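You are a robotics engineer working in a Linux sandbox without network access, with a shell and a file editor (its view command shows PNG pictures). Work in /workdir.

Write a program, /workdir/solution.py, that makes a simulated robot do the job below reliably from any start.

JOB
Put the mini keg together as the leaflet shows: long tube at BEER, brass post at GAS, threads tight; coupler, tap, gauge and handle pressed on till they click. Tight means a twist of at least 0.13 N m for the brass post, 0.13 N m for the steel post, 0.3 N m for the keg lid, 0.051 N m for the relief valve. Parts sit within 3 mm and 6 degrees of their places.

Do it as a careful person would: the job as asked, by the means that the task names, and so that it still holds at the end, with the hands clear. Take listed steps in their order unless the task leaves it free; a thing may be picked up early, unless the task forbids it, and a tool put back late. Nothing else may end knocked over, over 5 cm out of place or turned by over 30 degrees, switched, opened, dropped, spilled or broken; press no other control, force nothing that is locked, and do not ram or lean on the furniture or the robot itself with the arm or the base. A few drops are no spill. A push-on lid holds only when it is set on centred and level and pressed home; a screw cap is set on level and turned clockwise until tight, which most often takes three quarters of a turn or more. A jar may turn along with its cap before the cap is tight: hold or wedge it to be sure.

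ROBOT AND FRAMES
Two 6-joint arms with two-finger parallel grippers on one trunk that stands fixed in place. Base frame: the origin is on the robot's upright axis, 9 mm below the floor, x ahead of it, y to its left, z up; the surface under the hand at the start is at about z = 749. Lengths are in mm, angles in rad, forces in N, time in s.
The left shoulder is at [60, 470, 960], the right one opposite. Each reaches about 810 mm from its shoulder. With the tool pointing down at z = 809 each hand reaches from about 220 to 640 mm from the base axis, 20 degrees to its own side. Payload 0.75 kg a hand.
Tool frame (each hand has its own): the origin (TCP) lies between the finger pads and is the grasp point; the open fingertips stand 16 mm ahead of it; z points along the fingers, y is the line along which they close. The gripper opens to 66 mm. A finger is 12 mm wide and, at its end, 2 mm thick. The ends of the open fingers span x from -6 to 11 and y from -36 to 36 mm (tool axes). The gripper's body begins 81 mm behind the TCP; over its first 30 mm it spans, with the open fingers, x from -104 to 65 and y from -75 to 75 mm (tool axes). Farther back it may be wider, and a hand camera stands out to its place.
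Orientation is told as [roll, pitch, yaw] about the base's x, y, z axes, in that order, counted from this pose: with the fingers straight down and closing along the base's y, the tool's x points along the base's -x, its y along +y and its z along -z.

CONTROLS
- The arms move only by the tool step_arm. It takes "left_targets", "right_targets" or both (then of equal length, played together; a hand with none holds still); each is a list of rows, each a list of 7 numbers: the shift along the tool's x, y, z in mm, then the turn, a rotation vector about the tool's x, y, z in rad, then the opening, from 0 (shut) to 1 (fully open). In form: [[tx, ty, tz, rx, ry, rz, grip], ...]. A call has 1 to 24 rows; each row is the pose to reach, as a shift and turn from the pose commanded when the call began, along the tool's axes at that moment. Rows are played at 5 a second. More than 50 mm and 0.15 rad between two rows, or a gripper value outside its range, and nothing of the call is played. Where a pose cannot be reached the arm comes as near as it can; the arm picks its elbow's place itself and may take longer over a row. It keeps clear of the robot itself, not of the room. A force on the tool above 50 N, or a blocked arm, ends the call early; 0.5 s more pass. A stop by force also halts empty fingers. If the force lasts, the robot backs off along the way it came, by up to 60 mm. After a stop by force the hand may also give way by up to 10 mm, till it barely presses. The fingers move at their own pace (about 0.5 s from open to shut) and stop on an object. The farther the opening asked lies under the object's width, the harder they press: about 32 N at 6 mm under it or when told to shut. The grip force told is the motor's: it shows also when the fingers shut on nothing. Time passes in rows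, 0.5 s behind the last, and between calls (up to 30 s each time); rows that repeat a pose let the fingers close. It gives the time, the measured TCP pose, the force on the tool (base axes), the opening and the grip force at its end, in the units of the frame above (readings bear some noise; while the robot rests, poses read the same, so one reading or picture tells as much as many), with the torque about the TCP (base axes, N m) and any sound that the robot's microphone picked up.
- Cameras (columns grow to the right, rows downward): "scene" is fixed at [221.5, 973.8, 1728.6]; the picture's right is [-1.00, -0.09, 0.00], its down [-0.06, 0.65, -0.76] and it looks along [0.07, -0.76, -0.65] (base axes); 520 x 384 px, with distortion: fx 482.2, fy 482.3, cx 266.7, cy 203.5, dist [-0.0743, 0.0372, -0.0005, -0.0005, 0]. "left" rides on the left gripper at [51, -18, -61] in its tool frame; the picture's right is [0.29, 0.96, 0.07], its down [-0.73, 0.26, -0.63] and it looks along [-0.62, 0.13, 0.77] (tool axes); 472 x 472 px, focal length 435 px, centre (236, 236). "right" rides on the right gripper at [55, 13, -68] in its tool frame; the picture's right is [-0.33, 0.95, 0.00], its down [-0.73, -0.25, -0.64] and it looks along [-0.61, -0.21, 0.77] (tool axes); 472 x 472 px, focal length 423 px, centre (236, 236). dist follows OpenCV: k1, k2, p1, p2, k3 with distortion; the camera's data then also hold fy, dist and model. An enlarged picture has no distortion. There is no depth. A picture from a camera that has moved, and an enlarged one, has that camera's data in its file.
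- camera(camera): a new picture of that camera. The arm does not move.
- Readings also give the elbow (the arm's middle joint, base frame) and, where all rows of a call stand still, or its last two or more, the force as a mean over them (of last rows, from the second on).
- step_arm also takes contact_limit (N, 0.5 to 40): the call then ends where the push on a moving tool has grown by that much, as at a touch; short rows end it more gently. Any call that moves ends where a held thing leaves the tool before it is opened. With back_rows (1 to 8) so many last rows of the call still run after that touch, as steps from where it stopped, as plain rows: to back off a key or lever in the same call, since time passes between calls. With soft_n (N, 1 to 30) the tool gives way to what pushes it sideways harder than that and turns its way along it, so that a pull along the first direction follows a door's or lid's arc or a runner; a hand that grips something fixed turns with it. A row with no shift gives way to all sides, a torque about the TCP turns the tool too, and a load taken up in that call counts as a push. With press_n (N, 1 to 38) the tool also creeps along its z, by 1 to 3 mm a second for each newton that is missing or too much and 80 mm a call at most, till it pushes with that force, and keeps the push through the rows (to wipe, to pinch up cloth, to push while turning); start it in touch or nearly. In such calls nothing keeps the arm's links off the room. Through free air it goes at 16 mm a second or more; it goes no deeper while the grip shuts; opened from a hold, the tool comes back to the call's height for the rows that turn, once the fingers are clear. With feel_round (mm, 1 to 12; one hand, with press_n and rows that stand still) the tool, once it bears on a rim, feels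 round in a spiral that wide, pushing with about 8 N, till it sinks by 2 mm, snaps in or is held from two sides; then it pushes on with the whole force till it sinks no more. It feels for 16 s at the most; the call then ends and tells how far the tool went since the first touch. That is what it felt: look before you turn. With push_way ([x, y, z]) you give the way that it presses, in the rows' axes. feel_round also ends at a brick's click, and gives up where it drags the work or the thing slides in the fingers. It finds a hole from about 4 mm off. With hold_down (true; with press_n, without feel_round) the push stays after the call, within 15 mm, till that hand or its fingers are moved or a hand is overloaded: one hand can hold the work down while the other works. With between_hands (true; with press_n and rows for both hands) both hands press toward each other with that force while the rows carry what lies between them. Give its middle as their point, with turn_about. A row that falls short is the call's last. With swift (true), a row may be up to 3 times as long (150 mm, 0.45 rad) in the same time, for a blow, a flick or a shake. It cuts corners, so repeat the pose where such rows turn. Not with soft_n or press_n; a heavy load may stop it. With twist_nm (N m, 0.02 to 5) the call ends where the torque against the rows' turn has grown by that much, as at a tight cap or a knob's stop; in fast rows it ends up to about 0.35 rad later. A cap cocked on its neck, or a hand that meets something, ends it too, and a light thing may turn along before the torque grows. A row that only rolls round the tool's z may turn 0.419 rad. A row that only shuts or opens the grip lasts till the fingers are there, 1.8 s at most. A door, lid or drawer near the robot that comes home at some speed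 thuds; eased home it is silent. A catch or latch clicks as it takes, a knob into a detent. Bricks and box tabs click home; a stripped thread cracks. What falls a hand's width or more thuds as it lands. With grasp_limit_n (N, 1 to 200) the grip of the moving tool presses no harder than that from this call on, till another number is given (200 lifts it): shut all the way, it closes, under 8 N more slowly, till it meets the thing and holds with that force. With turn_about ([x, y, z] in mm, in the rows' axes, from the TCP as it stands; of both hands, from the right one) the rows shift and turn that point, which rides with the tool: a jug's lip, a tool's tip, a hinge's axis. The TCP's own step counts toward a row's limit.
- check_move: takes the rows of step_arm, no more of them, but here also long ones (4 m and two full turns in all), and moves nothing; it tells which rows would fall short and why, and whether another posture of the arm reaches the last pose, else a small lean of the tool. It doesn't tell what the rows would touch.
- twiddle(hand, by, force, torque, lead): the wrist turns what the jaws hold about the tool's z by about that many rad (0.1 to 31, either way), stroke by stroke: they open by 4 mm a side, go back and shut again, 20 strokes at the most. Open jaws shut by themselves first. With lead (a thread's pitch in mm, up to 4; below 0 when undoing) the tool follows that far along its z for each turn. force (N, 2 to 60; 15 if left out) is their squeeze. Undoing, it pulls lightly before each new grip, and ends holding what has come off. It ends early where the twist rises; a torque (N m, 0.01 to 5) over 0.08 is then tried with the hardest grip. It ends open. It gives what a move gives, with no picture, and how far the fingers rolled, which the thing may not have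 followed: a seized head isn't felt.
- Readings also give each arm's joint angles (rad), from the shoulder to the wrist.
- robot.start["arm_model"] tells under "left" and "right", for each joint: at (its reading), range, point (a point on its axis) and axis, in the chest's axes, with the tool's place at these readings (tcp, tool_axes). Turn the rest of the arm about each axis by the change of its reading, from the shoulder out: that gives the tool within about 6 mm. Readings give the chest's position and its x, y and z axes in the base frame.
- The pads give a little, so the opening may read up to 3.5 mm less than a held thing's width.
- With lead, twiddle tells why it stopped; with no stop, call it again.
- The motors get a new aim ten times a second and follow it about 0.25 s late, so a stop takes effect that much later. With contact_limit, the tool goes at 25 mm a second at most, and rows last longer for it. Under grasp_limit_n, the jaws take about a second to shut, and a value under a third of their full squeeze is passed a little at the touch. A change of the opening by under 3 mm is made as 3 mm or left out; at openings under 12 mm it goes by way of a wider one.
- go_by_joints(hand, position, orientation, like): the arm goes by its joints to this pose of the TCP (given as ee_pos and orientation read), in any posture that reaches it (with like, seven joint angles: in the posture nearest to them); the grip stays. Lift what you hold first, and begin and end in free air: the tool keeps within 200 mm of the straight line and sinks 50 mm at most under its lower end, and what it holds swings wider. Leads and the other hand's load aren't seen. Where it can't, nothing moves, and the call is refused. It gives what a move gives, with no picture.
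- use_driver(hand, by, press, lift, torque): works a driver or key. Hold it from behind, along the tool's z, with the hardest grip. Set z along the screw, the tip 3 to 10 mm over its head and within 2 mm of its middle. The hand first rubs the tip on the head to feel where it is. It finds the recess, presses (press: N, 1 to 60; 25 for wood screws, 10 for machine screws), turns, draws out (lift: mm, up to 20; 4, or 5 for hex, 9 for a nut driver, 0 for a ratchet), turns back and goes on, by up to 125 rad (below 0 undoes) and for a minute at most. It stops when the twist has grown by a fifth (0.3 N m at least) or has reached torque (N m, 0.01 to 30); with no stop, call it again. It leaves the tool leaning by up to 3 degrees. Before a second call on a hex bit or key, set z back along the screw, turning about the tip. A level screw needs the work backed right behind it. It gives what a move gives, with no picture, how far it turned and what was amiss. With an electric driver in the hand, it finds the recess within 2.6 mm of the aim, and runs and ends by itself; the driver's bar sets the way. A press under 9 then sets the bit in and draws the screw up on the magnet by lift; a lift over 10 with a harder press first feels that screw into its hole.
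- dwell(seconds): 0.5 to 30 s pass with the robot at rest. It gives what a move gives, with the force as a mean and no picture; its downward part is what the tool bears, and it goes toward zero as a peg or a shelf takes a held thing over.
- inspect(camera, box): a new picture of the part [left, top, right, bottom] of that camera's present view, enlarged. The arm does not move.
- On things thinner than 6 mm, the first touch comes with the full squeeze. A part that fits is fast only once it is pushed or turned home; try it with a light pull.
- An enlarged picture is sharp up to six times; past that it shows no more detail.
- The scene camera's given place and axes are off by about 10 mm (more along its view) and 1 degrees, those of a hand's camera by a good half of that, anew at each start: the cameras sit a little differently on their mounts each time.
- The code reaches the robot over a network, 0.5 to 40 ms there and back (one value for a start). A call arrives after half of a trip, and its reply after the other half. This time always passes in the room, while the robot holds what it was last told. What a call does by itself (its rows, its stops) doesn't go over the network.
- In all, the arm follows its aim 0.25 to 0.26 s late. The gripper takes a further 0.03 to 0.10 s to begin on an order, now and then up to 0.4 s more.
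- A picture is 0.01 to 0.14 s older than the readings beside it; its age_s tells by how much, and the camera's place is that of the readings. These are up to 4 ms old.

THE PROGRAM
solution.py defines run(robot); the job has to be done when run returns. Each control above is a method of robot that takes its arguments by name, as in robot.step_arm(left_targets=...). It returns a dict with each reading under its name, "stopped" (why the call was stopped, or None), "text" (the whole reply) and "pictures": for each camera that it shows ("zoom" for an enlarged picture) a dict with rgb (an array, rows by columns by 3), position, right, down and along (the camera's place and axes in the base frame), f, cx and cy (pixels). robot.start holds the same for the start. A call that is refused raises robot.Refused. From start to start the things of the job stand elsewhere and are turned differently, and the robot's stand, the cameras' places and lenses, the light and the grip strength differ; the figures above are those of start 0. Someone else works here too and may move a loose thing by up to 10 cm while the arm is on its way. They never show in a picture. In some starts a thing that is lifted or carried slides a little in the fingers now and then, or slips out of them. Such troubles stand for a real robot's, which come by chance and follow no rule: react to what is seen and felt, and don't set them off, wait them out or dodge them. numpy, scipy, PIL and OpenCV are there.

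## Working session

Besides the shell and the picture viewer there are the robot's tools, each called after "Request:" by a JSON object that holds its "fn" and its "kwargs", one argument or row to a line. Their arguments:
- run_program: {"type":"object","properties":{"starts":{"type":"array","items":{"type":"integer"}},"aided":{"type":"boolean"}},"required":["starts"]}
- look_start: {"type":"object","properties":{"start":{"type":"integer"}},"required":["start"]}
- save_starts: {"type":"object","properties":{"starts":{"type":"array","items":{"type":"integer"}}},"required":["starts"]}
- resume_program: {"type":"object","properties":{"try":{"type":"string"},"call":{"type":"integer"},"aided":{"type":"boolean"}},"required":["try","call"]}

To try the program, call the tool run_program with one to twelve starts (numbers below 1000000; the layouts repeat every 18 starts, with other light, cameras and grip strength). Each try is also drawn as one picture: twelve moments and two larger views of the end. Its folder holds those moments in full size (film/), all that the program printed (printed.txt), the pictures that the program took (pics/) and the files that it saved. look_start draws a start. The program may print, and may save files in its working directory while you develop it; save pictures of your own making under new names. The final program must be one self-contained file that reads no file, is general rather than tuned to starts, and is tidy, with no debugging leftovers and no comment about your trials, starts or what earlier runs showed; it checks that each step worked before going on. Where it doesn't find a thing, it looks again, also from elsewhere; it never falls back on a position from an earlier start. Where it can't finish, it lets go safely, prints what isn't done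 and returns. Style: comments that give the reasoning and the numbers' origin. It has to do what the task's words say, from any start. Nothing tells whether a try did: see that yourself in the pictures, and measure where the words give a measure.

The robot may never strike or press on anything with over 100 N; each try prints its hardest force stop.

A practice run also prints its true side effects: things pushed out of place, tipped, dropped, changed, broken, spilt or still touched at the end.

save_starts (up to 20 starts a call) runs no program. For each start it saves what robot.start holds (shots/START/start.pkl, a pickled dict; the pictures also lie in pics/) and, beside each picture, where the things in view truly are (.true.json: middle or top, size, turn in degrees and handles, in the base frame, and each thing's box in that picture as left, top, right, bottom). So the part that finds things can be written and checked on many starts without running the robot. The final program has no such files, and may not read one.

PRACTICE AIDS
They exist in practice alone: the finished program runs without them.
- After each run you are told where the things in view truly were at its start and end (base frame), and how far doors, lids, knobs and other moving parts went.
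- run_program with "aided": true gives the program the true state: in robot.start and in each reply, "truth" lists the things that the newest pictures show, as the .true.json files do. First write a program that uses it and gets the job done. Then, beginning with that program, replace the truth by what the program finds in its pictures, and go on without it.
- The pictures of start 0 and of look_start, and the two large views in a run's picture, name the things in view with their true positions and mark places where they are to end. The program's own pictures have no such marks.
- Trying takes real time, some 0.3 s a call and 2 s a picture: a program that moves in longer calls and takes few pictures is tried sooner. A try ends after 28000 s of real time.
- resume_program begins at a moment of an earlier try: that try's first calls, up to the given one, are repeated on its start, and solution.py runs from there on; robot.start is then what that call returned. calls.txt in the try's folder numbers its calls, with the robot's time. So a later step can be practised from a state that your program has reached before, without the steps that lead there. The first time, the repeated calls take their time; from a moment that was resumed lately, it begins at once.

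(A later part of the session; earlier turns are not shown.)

View /tmp/m.png

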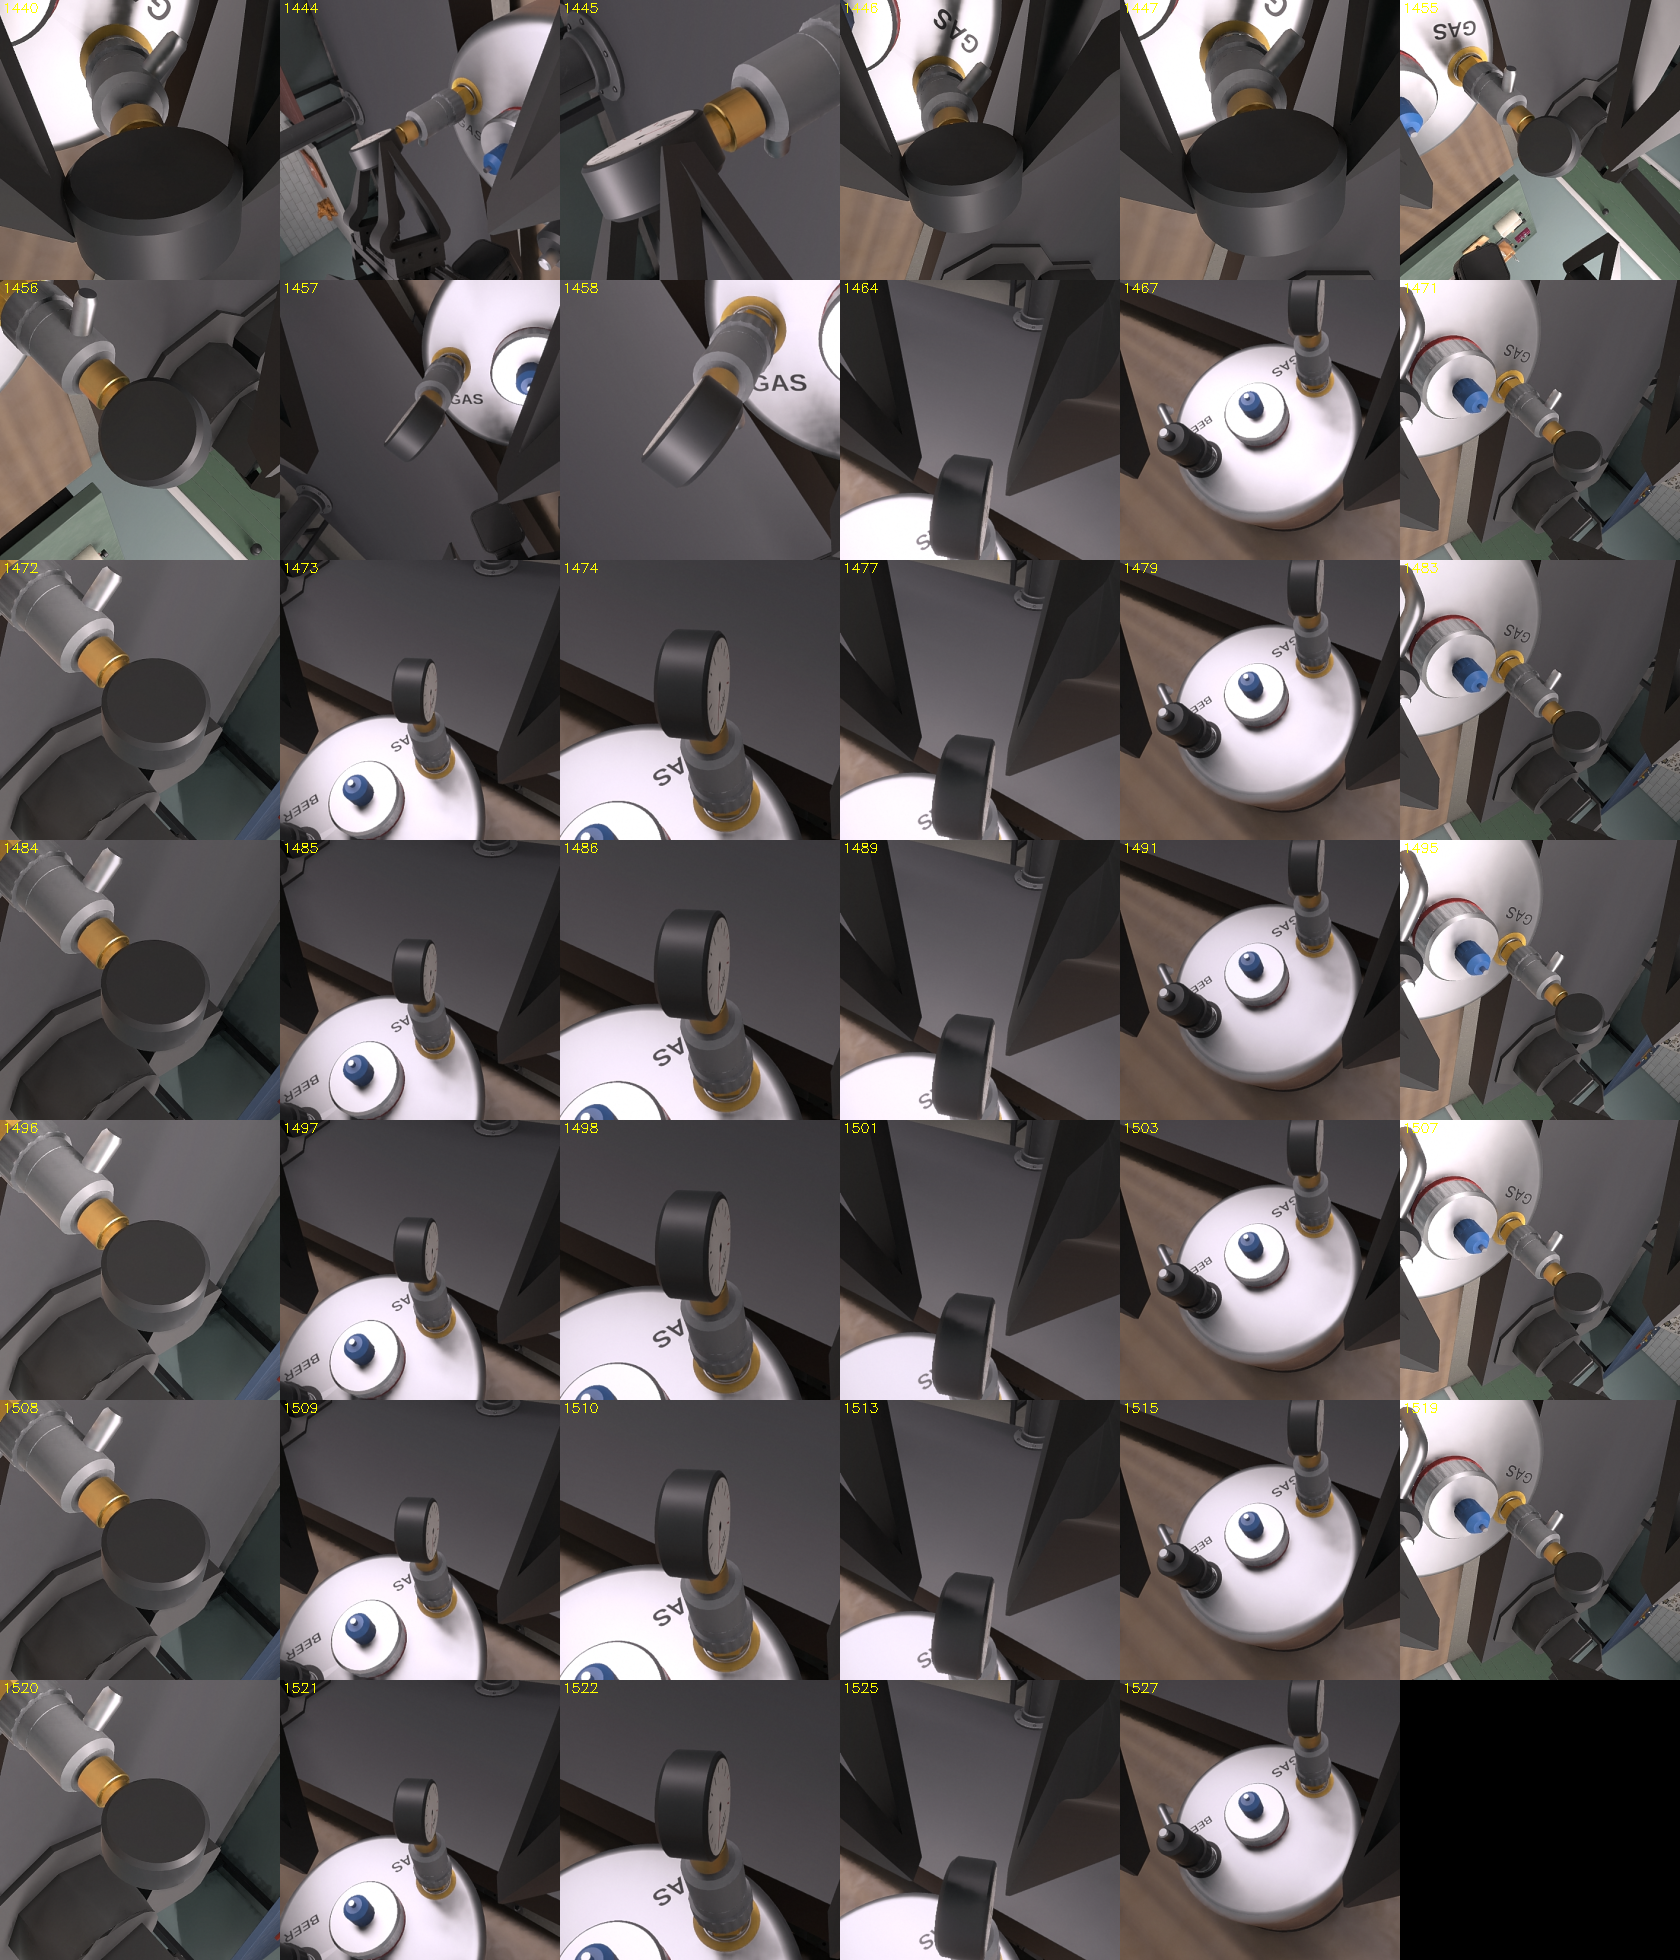

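```bash
cd /workdir && wc -l src/*
```

```text
    12 src/00_head.py
    92 src/10_geometry.py
   168 src/20_solids.py
   123 src/25_parts.py
   189 src/30_picture.py
   111 src/35_chain.py
   144 src/40_room.py
   334 src/45_arm.py
   113 src/50_calibration.py
   113 src/55_recognise.py
   138 src/57_survey.py
   188 src/60_grasps.py
   207 src/62_looking.py
   242 src/65_handling.py
   164 src/70_setting.py
   159 src/72_fastening.py
    82 src/75_keg.py
   110 src/80_job.py
  2689 total
```

```bash
cd /workdir && cat src/65*
```

```text
# ---------------------------------------------------------------------------
# Picking up, carrying and putting down.
# ---------------------------------------------------------------------------
def approach(arm, tool, joints, opening, back=BACK_OFF):
    """Come to the back-off pose of a grasp."""
    park(other_arm(arm))
    arm.opening = opening
    arm.travel(arm.chain.nearest(tool @ at(0, 0, -back), joints))


def close_in(arm, tool, tolerance=0.8):
    """Go in along the fingers, making sure of the aim before they pass the part."""
    arm.engaged = True
    arm.aim(tool @ at(0, 0, -18), PINCH, tool[:3, 2], tolerance)
    for _ in range(3):  # a stretched arm takes a while to settle
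        arm.glide(tool)
        miss = apply(arm.tool, PINCH) - apply(tool, PINCH)
        log("   in", miss)
        if miss @ tool[:3, 2] > -0.8:
            break
    if norm(miss) > 6:
        raise Trouble(f"something is in the {arm.side} fingers' way")
    arm.relax()


def squeeze(arm, width, name, force=200):
    """Shut the fingers on something of that width."""
    before = arm.tool
    arm.grip(0, grasp_limit_n=force)
    log("squeeze", name, arm.width, width, difference(arm.tool, before)[:3])
    if not max(width - 5, 0.8) < arm.width < width + 3.5:
        raise Trouble(f"the fingers missed the {name}")


def let_go(arm, back=BACK_OFF):
    """Open the fingers and draw them back."""
    width, part = arm.width, arm.held
    arm.relax()
    plays = [12] if arm.opening < width - 2 else []
    if part:
        part.in_hand = arm.held = None
        # A quick release flicks a light part, so the fingers ease off first. But the seal must be free before it can tip.
        plays = [20] if part.name == "seal" else [-2, 2.5, 12]
    for play in plays:
        if width + play > arm.opening:
            arm.grip(min(width + play, WIDEST))
    arm.engaged = False
    arm.line(arm.tool @ at(0, 0, -back), 8, 1)


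def pick_up(room, part, move):
    arm = move.arm
    approach(arm, part.T @ move.grasp, move.postures[0], move.opening)
    # It may have been moved meanwhile.
    picture = arm.look(apply(part.T @ move.grasp, PINCH), 100)
    fit = locate([picture], part.shape, part.T, 5, spread([1, 1, 0.3], [0.01, 0.01, 0.03]), room.solids(part.centre, [part]))
    log("relook", fit.score, fit.count, difference(fit.T, part.T))
    if fit.score < 0.28 or norm(apply(fit.T, part.middle) - part.centre) > 4:
        raise Trouble(f"the {part.name} is no longer where it was")
    part.T = fit.T
    close_in(arm, part.T @ move.grasp)
    squeeze(arm, move.width, part.name, 10 if part.name == "seal" else 200)
    part.in_hand, arm.held = inv(arm.tool) @ part.T, part
    part.in_hand[1, 3] -= apply(part.in_hand @ move.grasp, PINCH)[1]  # the fingers centre it
    start = arm.tool
    arm.line(shifted(start, EZ * LIFT), 8)
    if arm.force[2] < -9:  # the heaviest part and the joints' friction read as 6 N
        arm.line(start, 8)
        let_go(arm)
        raise Trouble(f"the {part.name} is caught on something")
    arm.engaged = False


def lower(arm, tool, point, beyond):
    """Glide down to a pose, keeping a point of the tool on its line, and on by up to beyond till something holds it up."""
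    goal, correction, wanted, forces = apply(tool, point), np.zeros(3), np.inf, [arm.force[2]]
    for count in range(30):
        miss = apply(arm.tool, point) - goal
        # Sticking joints alone can hold the arm back by several mm, but they don't read as an upward force.
        behind, push = miss[2] - wanted, arm.force[2] - np.median(forces)
        if miss[2] < 0.5 - beyond or behind > (0.5 if push > 4.5 else 3 if push > 2 else 5 if miss[2] < 1.5 else 10):
            break
        forces.append(arm.force[2])
        if count and norm(miss[:2]) > 0.5:
            correction = np.clip(correction - 0.7 * miss * [1, 1, 0], -2, 2)
        wanted = min(wanted, miss[2]) - np.clip(min(miss[2], wanted), 2, 2 if behind > 2.5 else 5 if count < 5 else 20)
        arm.haul(shifted(tool, correction + EZ * wanted))
        log("   lower", apply(arm.tool, point) - goal, wanted, arm.force)
    return apply(arm.tool, point)[2] - goal[2]


def fit_in_hand(room, arm, pictures):
    """Measure how the part sits in the fingers, where it may have slid or swung about the pinch."""
    part, pinch = arm.held, apply(arm.tool, PINCH)
    others = room.solids(part.place, [part])
    for picture in pictures:
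        cover_fingers(picture, room.arms, arm)
    best = Fit(part.T)
    soft = part.name == "seal"  # it also droops from the pinched place, by up to 0.2 rad
    prior = spread([2, 0.7, 2], 0.1 if soft else [0.03, 0.06, 0.03], arm.tool[:3, :3])
    for reach, swung in [(3, 0)] + [(3 if soft else 10, swung) for swung in (0, 0.2, -0.2, 0.4, -0.4, 0.6, -0.6, 0.8, -0.8)]:
        for droop in (0, 0.08, -0.08, 0.16, -0.16, 0.24, -0.24) if soft else [0]:
            T = turned_about(part.T, rot(arm.tool[:3, :2] @ [droop, swung]), pinch)
            pivot = lever(pinch - T[:3, 3])
            fit = locate(pictures, part.shape, T, reach, pivot.T @ prior @ pivot, others)
            fit.score *= ramp(colour_match(pictures, part, fit.T, others), -0.1, 0.5)
            if fit.score > best.score + 0.03:
                best = fit
        if best.score > (0.4 if soft else 0.5):
            break
    log("  in hand", best.score, best.count, colour_match(pictures, part, best.T, others), difference(best.T, part.T), apply(inv(room.keg.T), best.T[:3, 3]) / room.scale)
    if best.score < 0.2:
        raise Lost(f"the {part.name} is not seen in the fingers")
    part.T, part.in_hand = best.T, inv(arm.tool) @ best.T


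def keg_views(room, watcher, point, span):
    """Two close pictures of a point on the keg, both set right by the keg itself.

    The first is the watcher's. So is the second, from another side, if the other hand's camera is turned away.
    """
    keg = room.keg

    def wide_and_near(arm):
        return arm.look((point + keg.place) / 2, 230), arm.look(point, span)

    pairs, second = [wide_and_near(watcher)], other_arm(watcher)
    if not second.faces(point):
        with contextlib.suppress(Trouble):
            watch(watcher, point, 0.4, [keg, room.at_work], (watcher.eye - point) * [1, 1, 0])
            second = watcher
        log("  second view")
    pairs.append(wide_and_near(second))
    wide, near = zip(*pairs)
    if not (refit_keg(room, wide) or refit_keg(room, wide[:1])):
        raise Trouble("the keg is no longer where it was")
    for pair in pairs:
        # What is left of a camera's error shifts keg and part alike, so the keg tells it.
        own = fit_outline(pair, keg.shape, keg.T, spread(0.5, 0.002), room.solids(keg.place, [keg]), (5, 3, 2, 1.3, 1))
        for picture in pair if own.score > 0.5 else ():
            picture.camera = keg.T @ inv(own.T) @ picture.camera
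    return near


def put_down(room, part, move):
    arm = move.arm
    arm.travel(arm.chain.nearest(shifted(move.target, EZ * 30) @ inv(part.in_hand), move.postures[1]))
    pictures = [arm.look(part.centre, part.length + 50)]
    if abs(move.target[2, 2]) > 0.9:  # to be stood up it has to be upright, which one camera tells poorly
        with contextlib.suppress(Trouble):
            watch(other_arm(arm), part.centre, 0.5, [part], pictures[0].eye - part.centre)
            pictures.append(other_arm(arm).look(part.centre, part.length + 50))
    with contextlib.suppress(Lost):  # then it is put down by feel
        fit_in_hand(room, arm, pictures)
    tool = workable(arm, move.target, 10)
    arm.engaged = True
    arm.aim(shifted(tool, EZ * 8), PINCH, -EZ, 2.0)
    lower(arm, tool, PINCH, 3)
    let_go(arm)


def workable(arm, target, rise):
    """The tool pose that brings the held part to the target, if the hand still fits there."""
    tool = target @ inv(arm.held.in_hand)
    joints = np.array([arm.reach(shifted(tool, EZ * height)) for height in (0, rise)])
    if arm.clearance(joints, [other_arm(arm)], opening_for(arm.width - 2)).min() < -1:
        raise Trouble(f"the {arm.held.name} has slid too far in the fingers")
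    return tool


def bring(room, part, goals, rise, deliver):
    """Get the part into a hand that can take it to one of the goals, and deliver it there."""
    for _ in range(6):
        if part.in_hand is None and not (part in room.things and (part.perched or examine(room, part))):
            find_keg(room)
            survey(room)
            if not (part in room.things and examine(room, part)):
                raise Trouble(f"the {part.name} is not found")
        part.perched = False
        part.fast &= room.over_seat(part)
        if part.fast:  # lifted, it would take the keg along
            raise Trouble(f"the {part.name} is fast, but seems out of place")
        move = Move(room, part, goals(), rise)
        if part.in_hand is None:
            with part.trying(move.arm, part.T @ move.grasp):
                pick_up(room, part, move)
        with part.trying(move.arm, move.target @ move.grasp):
            (deliver if move.final else put_down)(room, part, move)
        if move.final:
            return
    raise Trouble(f"the {part.name} gets no nearer to its place")


def set_aside(room, part, keep_off=None):
    bring(room, part, lambda: table_poses(part, free_spots(room, part, 6, keep_off)), LIFT, put_down)


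def drag(room, thing, pinches, target):
    """Slide and turn an upright thing toward the target, as far as one grasp allows."""
    way = difference(target, thing.T)
    count = int(max(norm(way[:3]) / 15, abs(way[5]) / 0.2)) + 1
    stations = [nudged(thing.T, way * share) for share in np.arange(1, count + 1) / count]
    grasps, widths = map(np.array, zip(*pinches))
    options, heavy = [], thing is room.keg
    riders = room.fitted if heavy else []
    for arm in room.arms:
        costs, postures = reach_costs(arm, thing.T @ grasps, opening_for(widths), 0, [] if heavy else [thing], 30)
        costs += 2 + 2 * grasps[:, 2, 2]  # from above, a turn is the wrist's alone
        for index in np.flatnonzero(np.isfinite(costs)):
            path = np.vstack([postures[index], arm.chain.solutions(stations @ grasps[index])[:, int(postures[index, 4] < 0)]])
            fine = (leeway(path[1:]) > 0.1) & (np.abs(path[1:, 4]) > 0.4) & (np.abs(np.diff(path, axis=0)).max(1) < 0.6)
            steps = np.minimum.accumulate(fine).sum()
            # Pulled across the line of the pads, the keg swings about that line and tips instead of sliding.
            across = norm(np.cross(arm.chain.tool(path[:steps + 1])[:, :3, 1], unit(way[:3]))).max() * heavy
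            options.append((costs[index] + 6 * (1 - steps / count) + 12 * across ** 4, steps, arm, index, path))
    for _, steps, arm, index, path in sorted(options, key=lambda option: option[0]):
        if steps and arm.clearance(path[:steps + 1], [thing, *riders, other_arm(arm)], opening_for(widths[index])).min() > 2:
            break
    else:
        raise Trouble(f"no grasp moves the {thing.name}")
    log("drag", thing.name, arm.side, way, steps, count, "tilt", np.arccos(-grasps[index][2, 2]))
    approach(arm, thing.T @ grasps[index], path[0], opening_for(widths[index]), 30)
    if not refit_keg(room, [arm.look()], 3):
        raise Trouble("the keg is no longer where it was")
    close_in(arm, thing.T @ grasps[index])
    squeeze(arm, widths[index], thing.name, 200 if heavy else 12)
    start, lean, rise = arm.tool, np.zeros(2), 0.0
    for station in stations[:steps]:
        # The keg is heavier than the payload, so it stays on the table. A pull upward eases it along,
        # and the wrist leans against its tipping.
        tool = station @ inv(thing.T) @ start
        arm.haul(nudged(tool, heavy * np.r_[0, 0, rise + 8, -lean, 0]))
        log("   haul", difference(arm.tool, tool), arm.force)
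        miss = difference(arm.tool, tool)
        lean, rise = np.clip(lean + miss[3:5], -0.08, 0.08), np.clip(miss[2], 0, 5)
        if miss[2] > 10:  # it is tipping all the same: set it back on its foot
            arm.haul(shifted(arm.tool, -miss[2] * (EZ + unit(way[:3]) * KEG_HEIGHT / KEG_RADIUS)))
            break
    arm.relax()
    moved = arm.tool @ inv(start) @ thing.T
    let_go(arm, 30)
    return pose(rz(heading(moved[:3, 0])), np.r_[moved[:2, 3], thing.place[2]])
```

```bash
cd /workdir && cat src/70* src/72*
```

```text
# ---------------------------------------------------------------------------
# Setting a part on its seat, guided by both hand cameras.
# ---------------------------------------------------------------------------
HEADROOM = 18.0  # how high over its seat's mouth a part arrives
Sitting = collections.namedtuple("Sitting", "off height tilt spin")


def sitting(room, seat, T):
    """How far a part's axis is off the mouth of its seat, how high the part is (as in SEATS), and how it is turned."""
    local = inv(room.seat_pose(seat, seat.entry)) @ T
    place, axis = local[:3, 3], local[:3, 2]
    return Sitting(norm(np.cross(place, axis)), seat.entry + place[2] / room.scale, angle_between(axis, EZ), heading(local[:3, 0]))


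def fit_seal(room, part, pictures):
    """The best fit of the seal round the neck, be it flat, cocked or hanging over the rim. Its colour tells which."""
    others = room.solids(room.keg.place, [part])
    starts = [room.seat_pose(part.seat, height) @ pose(rz(angle)) @ pose(ry(tilt), EX * off * room.scale)
              for off, height, tilt in SEAL_SITS for angle in (SPINS[::2] if off else [0])]
    starts.sort(key=lambda T: -colour_match(pictures, part, T, others))
    fits = [refine(pictures, part.shape, T, spread(3, [0.08, 0.08, 0.3]), others) for T in starts[:8]]
    for fit in fits:
        fit.score *= ramp(colour_match(pictures, part, fit.T, others), 0, 0.75)
    best = max(fits, key=lambda fit: fit.score)
    log("  on seat", part.name, best.score, best.count, colour_match(pictures, part, best.T, others), np.array(sitting(room, part.seat, best.T)))
    return best


def fit_on_seat(room, part, pictures):
    """The best fit of a part anywhere between the mouth of its seat and home."""
    if part.name == "seal":
        return fit_seal(room, part, pictures)
    seat, best = part.seat, Fit(part.T)
    others = room.solids(room.seat_pose(seat, seat.entry)[:3, 3], [part])
    upright = pose(rz(sitting(room, seat, part.T).spin))
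    lean = 0.01 if "tube" in part.name else 0.05
    for height in np.arange(seat.home, seat.entry + 2, 9):
        T = room.seat_pose(seat, height) @ upright
        pivot = lever(T[:3, 2] * part.length * ("tube" in part.name))  # of a tube, only the top shows
        fit = locate(pictures, part.shape, T, 6, pivot.T @ spread([1, 1, 4], [lean, lean, 0.3]) @ pivot, others)
        # The rim of an empty port looks like the flange of a tube 2 mm below its home.
        if fit.score > best.score and fit.count > 15 and sitting(room, seat, fit.T).height > seat.home - 1.2:
            best = fit
        if best.score > 0.55:
            break
    log("  on seat", part.name, best.score, best.count, colour_match(pictures, part, best.T, others), np.array(sitting(room, seat, best.T)))
    return best


def unseated(room, part, how):
    """Count a part as loose again, to be picked up from where it was just seen. Gives the trouble to raise."""
    room.fitted.remove(part)
    part.done, part.perched = False, part in room.things
    return Trouble(f"the {part.name} {how}")


def seated(room, part, fit):
    """Whether the fit shows the part sitting so that it can be fastened."""
    sits = sitting(room, part.seat, fit.T)
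    centred = sits.off < 13 if part.name == "seal" else sits.off < 3 and sits.tilt < 0.12
    return fit.score > 0.28 and sits.height < part.seat.loose + 2.5 and centred


def check_seat(room, part):
    """Measure how a fitted part sits, from above with the nearer arm and from the side with the other.

    One that is gone or sits wrongly, also at a second look from elsewhere, is loose again.
    """
    middle = room.seat_pose(part.seat, max(part.seat.home + part.middle[2] / room.scale, 13))[:3, 3]
    near, far = arms_near(room, middle)
    beside, fits = None, []
    for _ in range(2):
        for arm in sorted(room.arms, key=lambda arm: norm(arm.eye - middle)):
            watch(arm, middle, 0.9 if arm is near else 0.4, [room.keg, part], beside)
            beside = (arm.eye - middle) * [1, 1, 0]
        fits.append(fit_on_seat(room, part, keg_views(room, far, middle, 110)))
        if seated(room, part, fits[-1]):
            part.T = fits[-1].T
            return sitting(room, part.seat, part.T)
        beside = rz(0.8) @ beside
    best = max(fits, key=lambda fit: fit.score)
    part.T = best.T
    if best.score < 0.28:
        room.forget(part)
    raise unseated(room, part, "does not sit on its seat")


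def check_poppet(room, post, pictures):
    """The last chance to see that the poppet still stands, before the post covers it."""
    poppet = next(part for part in room.fitted if part.seat[:2] == ("poppet", post.seat.x))
    if not seated(room, poppet, fit_on_seat(room, poppet, pictures)):
        room.forget(poppet)
        raise unseated(room, poppet, "is not seen on its tube")


def drop_seal(room, arm):
    """Lower the seal's far side beside the neck, and draw the pinched side just past the rim.

    It has to fall from there: a finger that went down inside it would drag it up again.
    """
    tool = shifted(arm.tool, -4.5 * EZ)
    arm.glide(tool)
    rim = apply(room.keg.T, EZ * NECK_HEIGHT * room.scale)
    pad = min((apply(tool, finger[:2]) - rim for finger in fingers(arm.width)), key=lambda edge: norm(edge.mean(0)[:2]))
    out = pad.mean(0) * [1, 1, 0]
    pull = min(NECK_RADIUS * room.scale + 1 - norm(out), 2)  # drawn farther, it springs back over the rim
    arm.aim(shifted(tool, unit(out) * pull + EZ * (1.1 - pad[:, 2].min())), PINCH, -EZ, 0.35)


def guide_on(room, part, move):
    """Bring a held part over its seat, measure and correct till it is in line, lower it and let it go."""
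    seat, keg = part.seat, room.keg
    depth = (seat.entry - seat.loose) * room.scale
    slack = 10 if "tube" in seat.name else min(2.5, seat.entry - seat.loose)  # how far it may drop when it is let go
    play = 0.7 if "tube" in seat.name else 1.0 if seat.name == "seal" else 0.45  # how far off its seat's axis it goes on
    hover = 7 if seat.name == "long tube" else 3  # any lower, the port's hole would be taken for that tube's end
    arm, watcher = move.arm, other_arm(move.arm)
    target, sits = inv(keg.T) @ move.target, None
    if seat.name == "seal":  # its far side goes over the neck first
        target = target @ pose(rot(0.1 * unit(np.cross(apply(move.grasp, PINCH), EZ))))
    for attempt in range(14):
        tool, origin = keg.T @ target @ inv(part.in_hand), part.in_hand[:3, 3]
        mouth = room.seat_pose(seat, seat.entry)[:3, 3]
        if sits and sits.height < seat.entry + 0.5:  # it is held up on the way in
            arm.line(shifted(arm.tool, EZ * ((seat.entry - sits.height) * room.scale + 12)), 6, 1)
        elif not sits or norm(difference(tool, arm.tool)[3:]) > 0.12:  # it is not there yet, or has swung in the fingers
            park(watcher)
            arm.travel(arm.reach(shifted(tool, EZ * (depth + HEADROOM)), move.postures[1]))
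            watch(watcher, mouth + 5 * EZ, 0.4, [part, keg], (arm.eye - mouth) * [1, 1, 0])
        elif sits.off > play + 0.07 * attempt or sits.height > seat.entry + hover + 3:
            arm.aim(shifted(workable(arm, keg.T @ target, depth), EZ * (depth + hover)), origin, -EZ, 0.4)
        elif seat.name == "seal":
            drop_seal(room, arm)
            break
        else:
            tried = tool
            for aside in (0, 0.7, 0.7, 0):  # where it meets a rim, it is lifted and tried again, and then a little to one side
                short = lower(arm, tried, origin, 1 if seat.name in THREADS or seat.name == "poppet" else 0)
                if short < slack:
                    break
                tried = shifted(tool, aside * direction(room.chance.uniform(0, 2 * np.pi), 0))
                arm.haul(shifted(tried, EZ * (short + 8)))
        pictures = keg_views(room, watcher, mouth + 10 * EZ, 70 + 2 * part.shape[0].r.max())
        fit_in_hand(room, arm, pictures)
        sits = sitting(room, seat, part.T)
        log("  sits", np.array(sits))
        if "post" in part.name and sits.height > seat.entry:
            check_poppet(room, part, pictures)
        if sits.height < seat.loose + slack and sits.off < max(slack, 2.5) and sits.tilt < 0.25 and seat.name != "seal":
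            break
    else:
        raise Trouble(f"the {part.name} does not go on")
    room.fitted.append(part)
    let_go(arm)


def set_on(room, part):
    seat = part.seat
    turns = wrap(SPINS) if part.name in POINTED else [0]  # one that goes on turned is set right afterwards

    def goals():
        return [(room.seat_pose(seat, seat.loose) @ pose(rz(turn)), 0.3 * abs(turn) + 0.5 * (abs(turn) > 0.1)) for turn in turns]

    bring(room, part, goals, (seat.entry - seat.loose) * room.scale + HEADROOM, guide_on)
# ---------------------------------------------------------------------------
# Screwing parts tight and pressing them home.
# ---------------------------------------------------------------------------
def tighten(arm, needed, weight):
    """Turn on in small steps. Gives 2 if the thread came to its end under well over the needed twist, 1 if
    the hand went on turning under more than that twist, as when the pads slip or the keg turns along, and else 0.

    The reading includes about 0.05 N m of the wrist's own friction.
    """
    arm.relax()
    pace = 0.008 + 0.04 * needed  # finer for a small thread, which might strip
    start, twists = arm.tool, np.zeros(int(0.5 / pace))  # those of the last half radian
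    for step, angle in enumerate(np.arange(0.02, 1.2, pace), 1):
        # Bearing down steadies the keg, so long as the fingers don't slide down the part.
        force = min(2 * step, weight) * ramp(start[2, 3] - arm.tool[2, 3], 3.8, 2.5)
        arm.bear(start @ turned_about(np.eye(4), rz(angle), PINCH), PINCH, force)
        twists = np.r_[twists[1:], arm.twist]
        log("   tighten", step, difference(arm.tool, start), arm.force, arm.twist, arm.width)
        if max(sorted(twists)[-2], max(twists) - 0.05) > 1.6 * needed + 0.11:  # one reading alone may be noise
            return 2
        if np.median(twists) > needed + 0.08:
            return 1
    return 0


def screw(room, part):
    """Run a part down its thread, nearly a turn to the stroke, with the wrist's axis right over it; then tighten it."""
    seat, (needed, force, *holds) = part.seat, THREADS[part.name]
    height = check_seat(room, part).height
    arm = arms_near(room, part.place)[0]

    def posture(tips):
        joints = arm.chain.solutions(pose(DOWN, room.seat_pose(seat, height + tips)[:3, 3] + 16 * EZ))[0]
        return np.r_[joints[:5], LOWEST[5] + 0.15]

    approach(arm, arm.chain.tool(posture(holds[0][0])), posture(holds[0][0]), opening_for(holds[0][1] * room.scale), 30)
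    snug, tightness, weight = False, 0, 40 * needed
    for stroke in range(10):
        tips, width = holds[snug]
        arm.grip(opening_for(width * room.scale))
        # The pads' middle is beside the wrist's axis; for the last twist it is they that are centred.
        close_in(arm, arm.chain.tool(posture(tips)) @ at(-PINCH[0] * snug, 0, 0), 0.6)
        squeeze(arm, width * room.scale, part.name, 200 if snug else force)
        part.fast = True
        if snug:
            tightness += tighten(arm, needed, weight)
            snug, weight = tightness > 0, min(weight + 12, 32)
        else:
            arm.bear(arm.tool, np.zeros(3), 3)  # else the thread draws the keg up off the table, and it spins along
            stopped = arm.roll(HIGHEST[5] - 0.1 - arm.joints[5], 0.3, twist_nm=0.04 + 0.2 * needed)
            snug = bool(stopped) or stroke > 3  # the threads are 2.7 to 3.5 turns long
        log("stroke", part.name, snug, tightness, arm.joints[5], arm.twist, apply(inv(room.seat_pose(seat, height + tips)), apply(arm.tool, EZ * 16)))
        let_go(arm, 30)
        if tightness > 1:
            break
        if not refit_keg(room, [arm.look()], 4):
            raise Trouble("the keg has turned along")
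        height = max(height - 1.4, seat.home)
    else:
        raise Trouble(f"the {part.name} does not get tight")
    if check_seat(room, part).height > seat.home + 1.3:
        raise Trouble(f"the {part.name} is not down its thread")


def push(room, part, top, opening, headings):
    """Set the fingertips on the top of a part. Gives the arm, its pose and the point of it that touches.

    They open along one of the headings, the earlier the better, and lean where the arm would not reach otherwise.
    """
    choices = list(itertools.product(enumerate(headings), (0, np.pi), np.arange(-0.6, 0.61, 0.1)))
    points = np.array([(3.25 + 5 * np.sign(round(lean, 2)), 0, 16) for *_, lean in choices])  # the tips' lower corner
    tools = np.array([pose(rz(angle + flip + np.pi / 2) @ DOWN @ ry(-lean), top) @ at(*-point)
                      for ((_, angle), flip, lean), point in zip(choices, points)])
    extra = np.array([0.05 * rank + 4 * abs(lean) for (rank, _), _, lean in choices])
    options = []
    for arm in room.arms:
        costs, postures = reach_costs(arm, tools, opening, 25, [part, room.keg], 0)
        best = np.argmin(costs + extra)
        options.append((costs[best] + extra[best], arm, tools[best], points[best], postures[best]))
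    cost, arm, tool, point, posture = min(options, key=lambda option: option[0])
    if not np.isfinite(cost):
        raise Trouble(f"no hand reaches the top of the {part.name}")
    log("push", part.name, arm.side, cost, np.arccos(-tool[2, 2]), posture)
    park(other_arm(arm))
    arm.opening = opening
    arm.travel(arm.reach(shifted(tool, EZ * 25), posture))
    arm.grip(opening, grasp_limit_n=200)
    arm.engaged = True
    return arm, tool, point


def turn_right(room, part):
    """Turn a part on its seat till it points as in the leaflet. Gives how it sits."""
    for attempt in range(4):
        sits = check_seat(room, part)
        if part.name not in POINTED or abs(sits.spin) < 0.04 + 0.015 * attempt:
            return sits
        pinches = [(T, width) for T, width, _, cost in list_grasps(part, room.scale) if cost < 0.2]
        part.T = drag(room, part, pinches, room.seat_pose(part.seat, sits.height))
    raise Trouble(f"the {part.name} does not turn")


def click_on(room, part):
    top, opening = np.multiply(PUSHES[part.name], room.scale)
    sits = turn_right(room, part)
    if not part.fast:
        # The gauge's top is a crest along its y: fingertips that open along it lie across it.
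        headings = heading(room.keg.T[:3, 1]) + np.array(sorted(SPINS[:12] - np.pi / 2, key=abs))
        arm, tool, point = push(room, part, apply(room.seat_pose(part.seat, sits.height), EZ * top), opening, headings)
        arm.aim(shifted(tool, EZ * 3), point, -EZ, 0.7)
        arm.glide(tool)
        for force in range(0, 45, 4):  # push fits take up to 28 N
            if part.fast or arm.force[2] > 40 or norm(apply(arm.tool, point) - apply(tool, point)) > 6:
                break
            arm.bear(tool, point, force)
            log("   bear", force, apply(arm.tool, point) - apply(tool, point), arm.force, part.fast)
        arm.bear(tool, point, 0)
        arm.line(shifted(tool, EZ * 25), 8, 1)
        arm.engaged = False
        turn_right(room, part)
    if not part.fast:
        raise Trouble(f"the {part.name} has not clicked")


def flatten_seal(room, part):
    """Stroke a cocked seal down the neck on both sides till it lies flat."""
    angle, neck = 0, 2 * NECK_RADIUS * room.scale
    for attempt in itertools.count():
        sits = check_seat(room, part)
        if sits.height < 1.5 and sits.tilt < 0.06:
            return
        if attempt == 5:
            raise unseated(room, part, "hangs on the neck's rim")
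        angle = heading(part.T[:3, 2]) if sits.tilt > 0.1 else angle + np.pi / 3
        top = room.seat_pose(part.seat, 5.5)[:3, 3]
        arm, tool, point = push(room, part, top, neck + 1.7, angle + np.array([0, 0.3, -0.3, 0.6, -0.6]))
        if sits.tilt > 0.32 or sits.height > 12:  # it hangs over the rim: opening fingers shove it off from inside
            arm.grip(4)
            arm.aim(shifted(tool, EZ * ((NECK_HEIGHT - 5.5) * room.scale + 1.5)), point, -EZ, 0.5)
            arm.grip(neck - 4)
            log("  spread", arm.width, neck - 4, arm.force)
            arm.grip(neck - 20)
            arm.line(shifted(tool, EZ * 25), 8)
            arm.grip(neck + 1.7)
        arm.aim(shifted(tool, EZ * 20), point, -EZ, 0.5)
        lower(arm, tool, point, 0)
        arm.line(shifted(tool, EZ * 30), 8, 1)
        arm.engaged = False


def fasten(room, part):
    if part.name in THREADS:
        screw(room, part)
    elif part.name in PUSHES:
        click_on(room, part)
    elif part.name == "seal":
        flatten_seal(room, part)
    elif check_seat(room, part).height > part.seat.home + 2:
        raise unseated(room, part, "has not dropped home")
```

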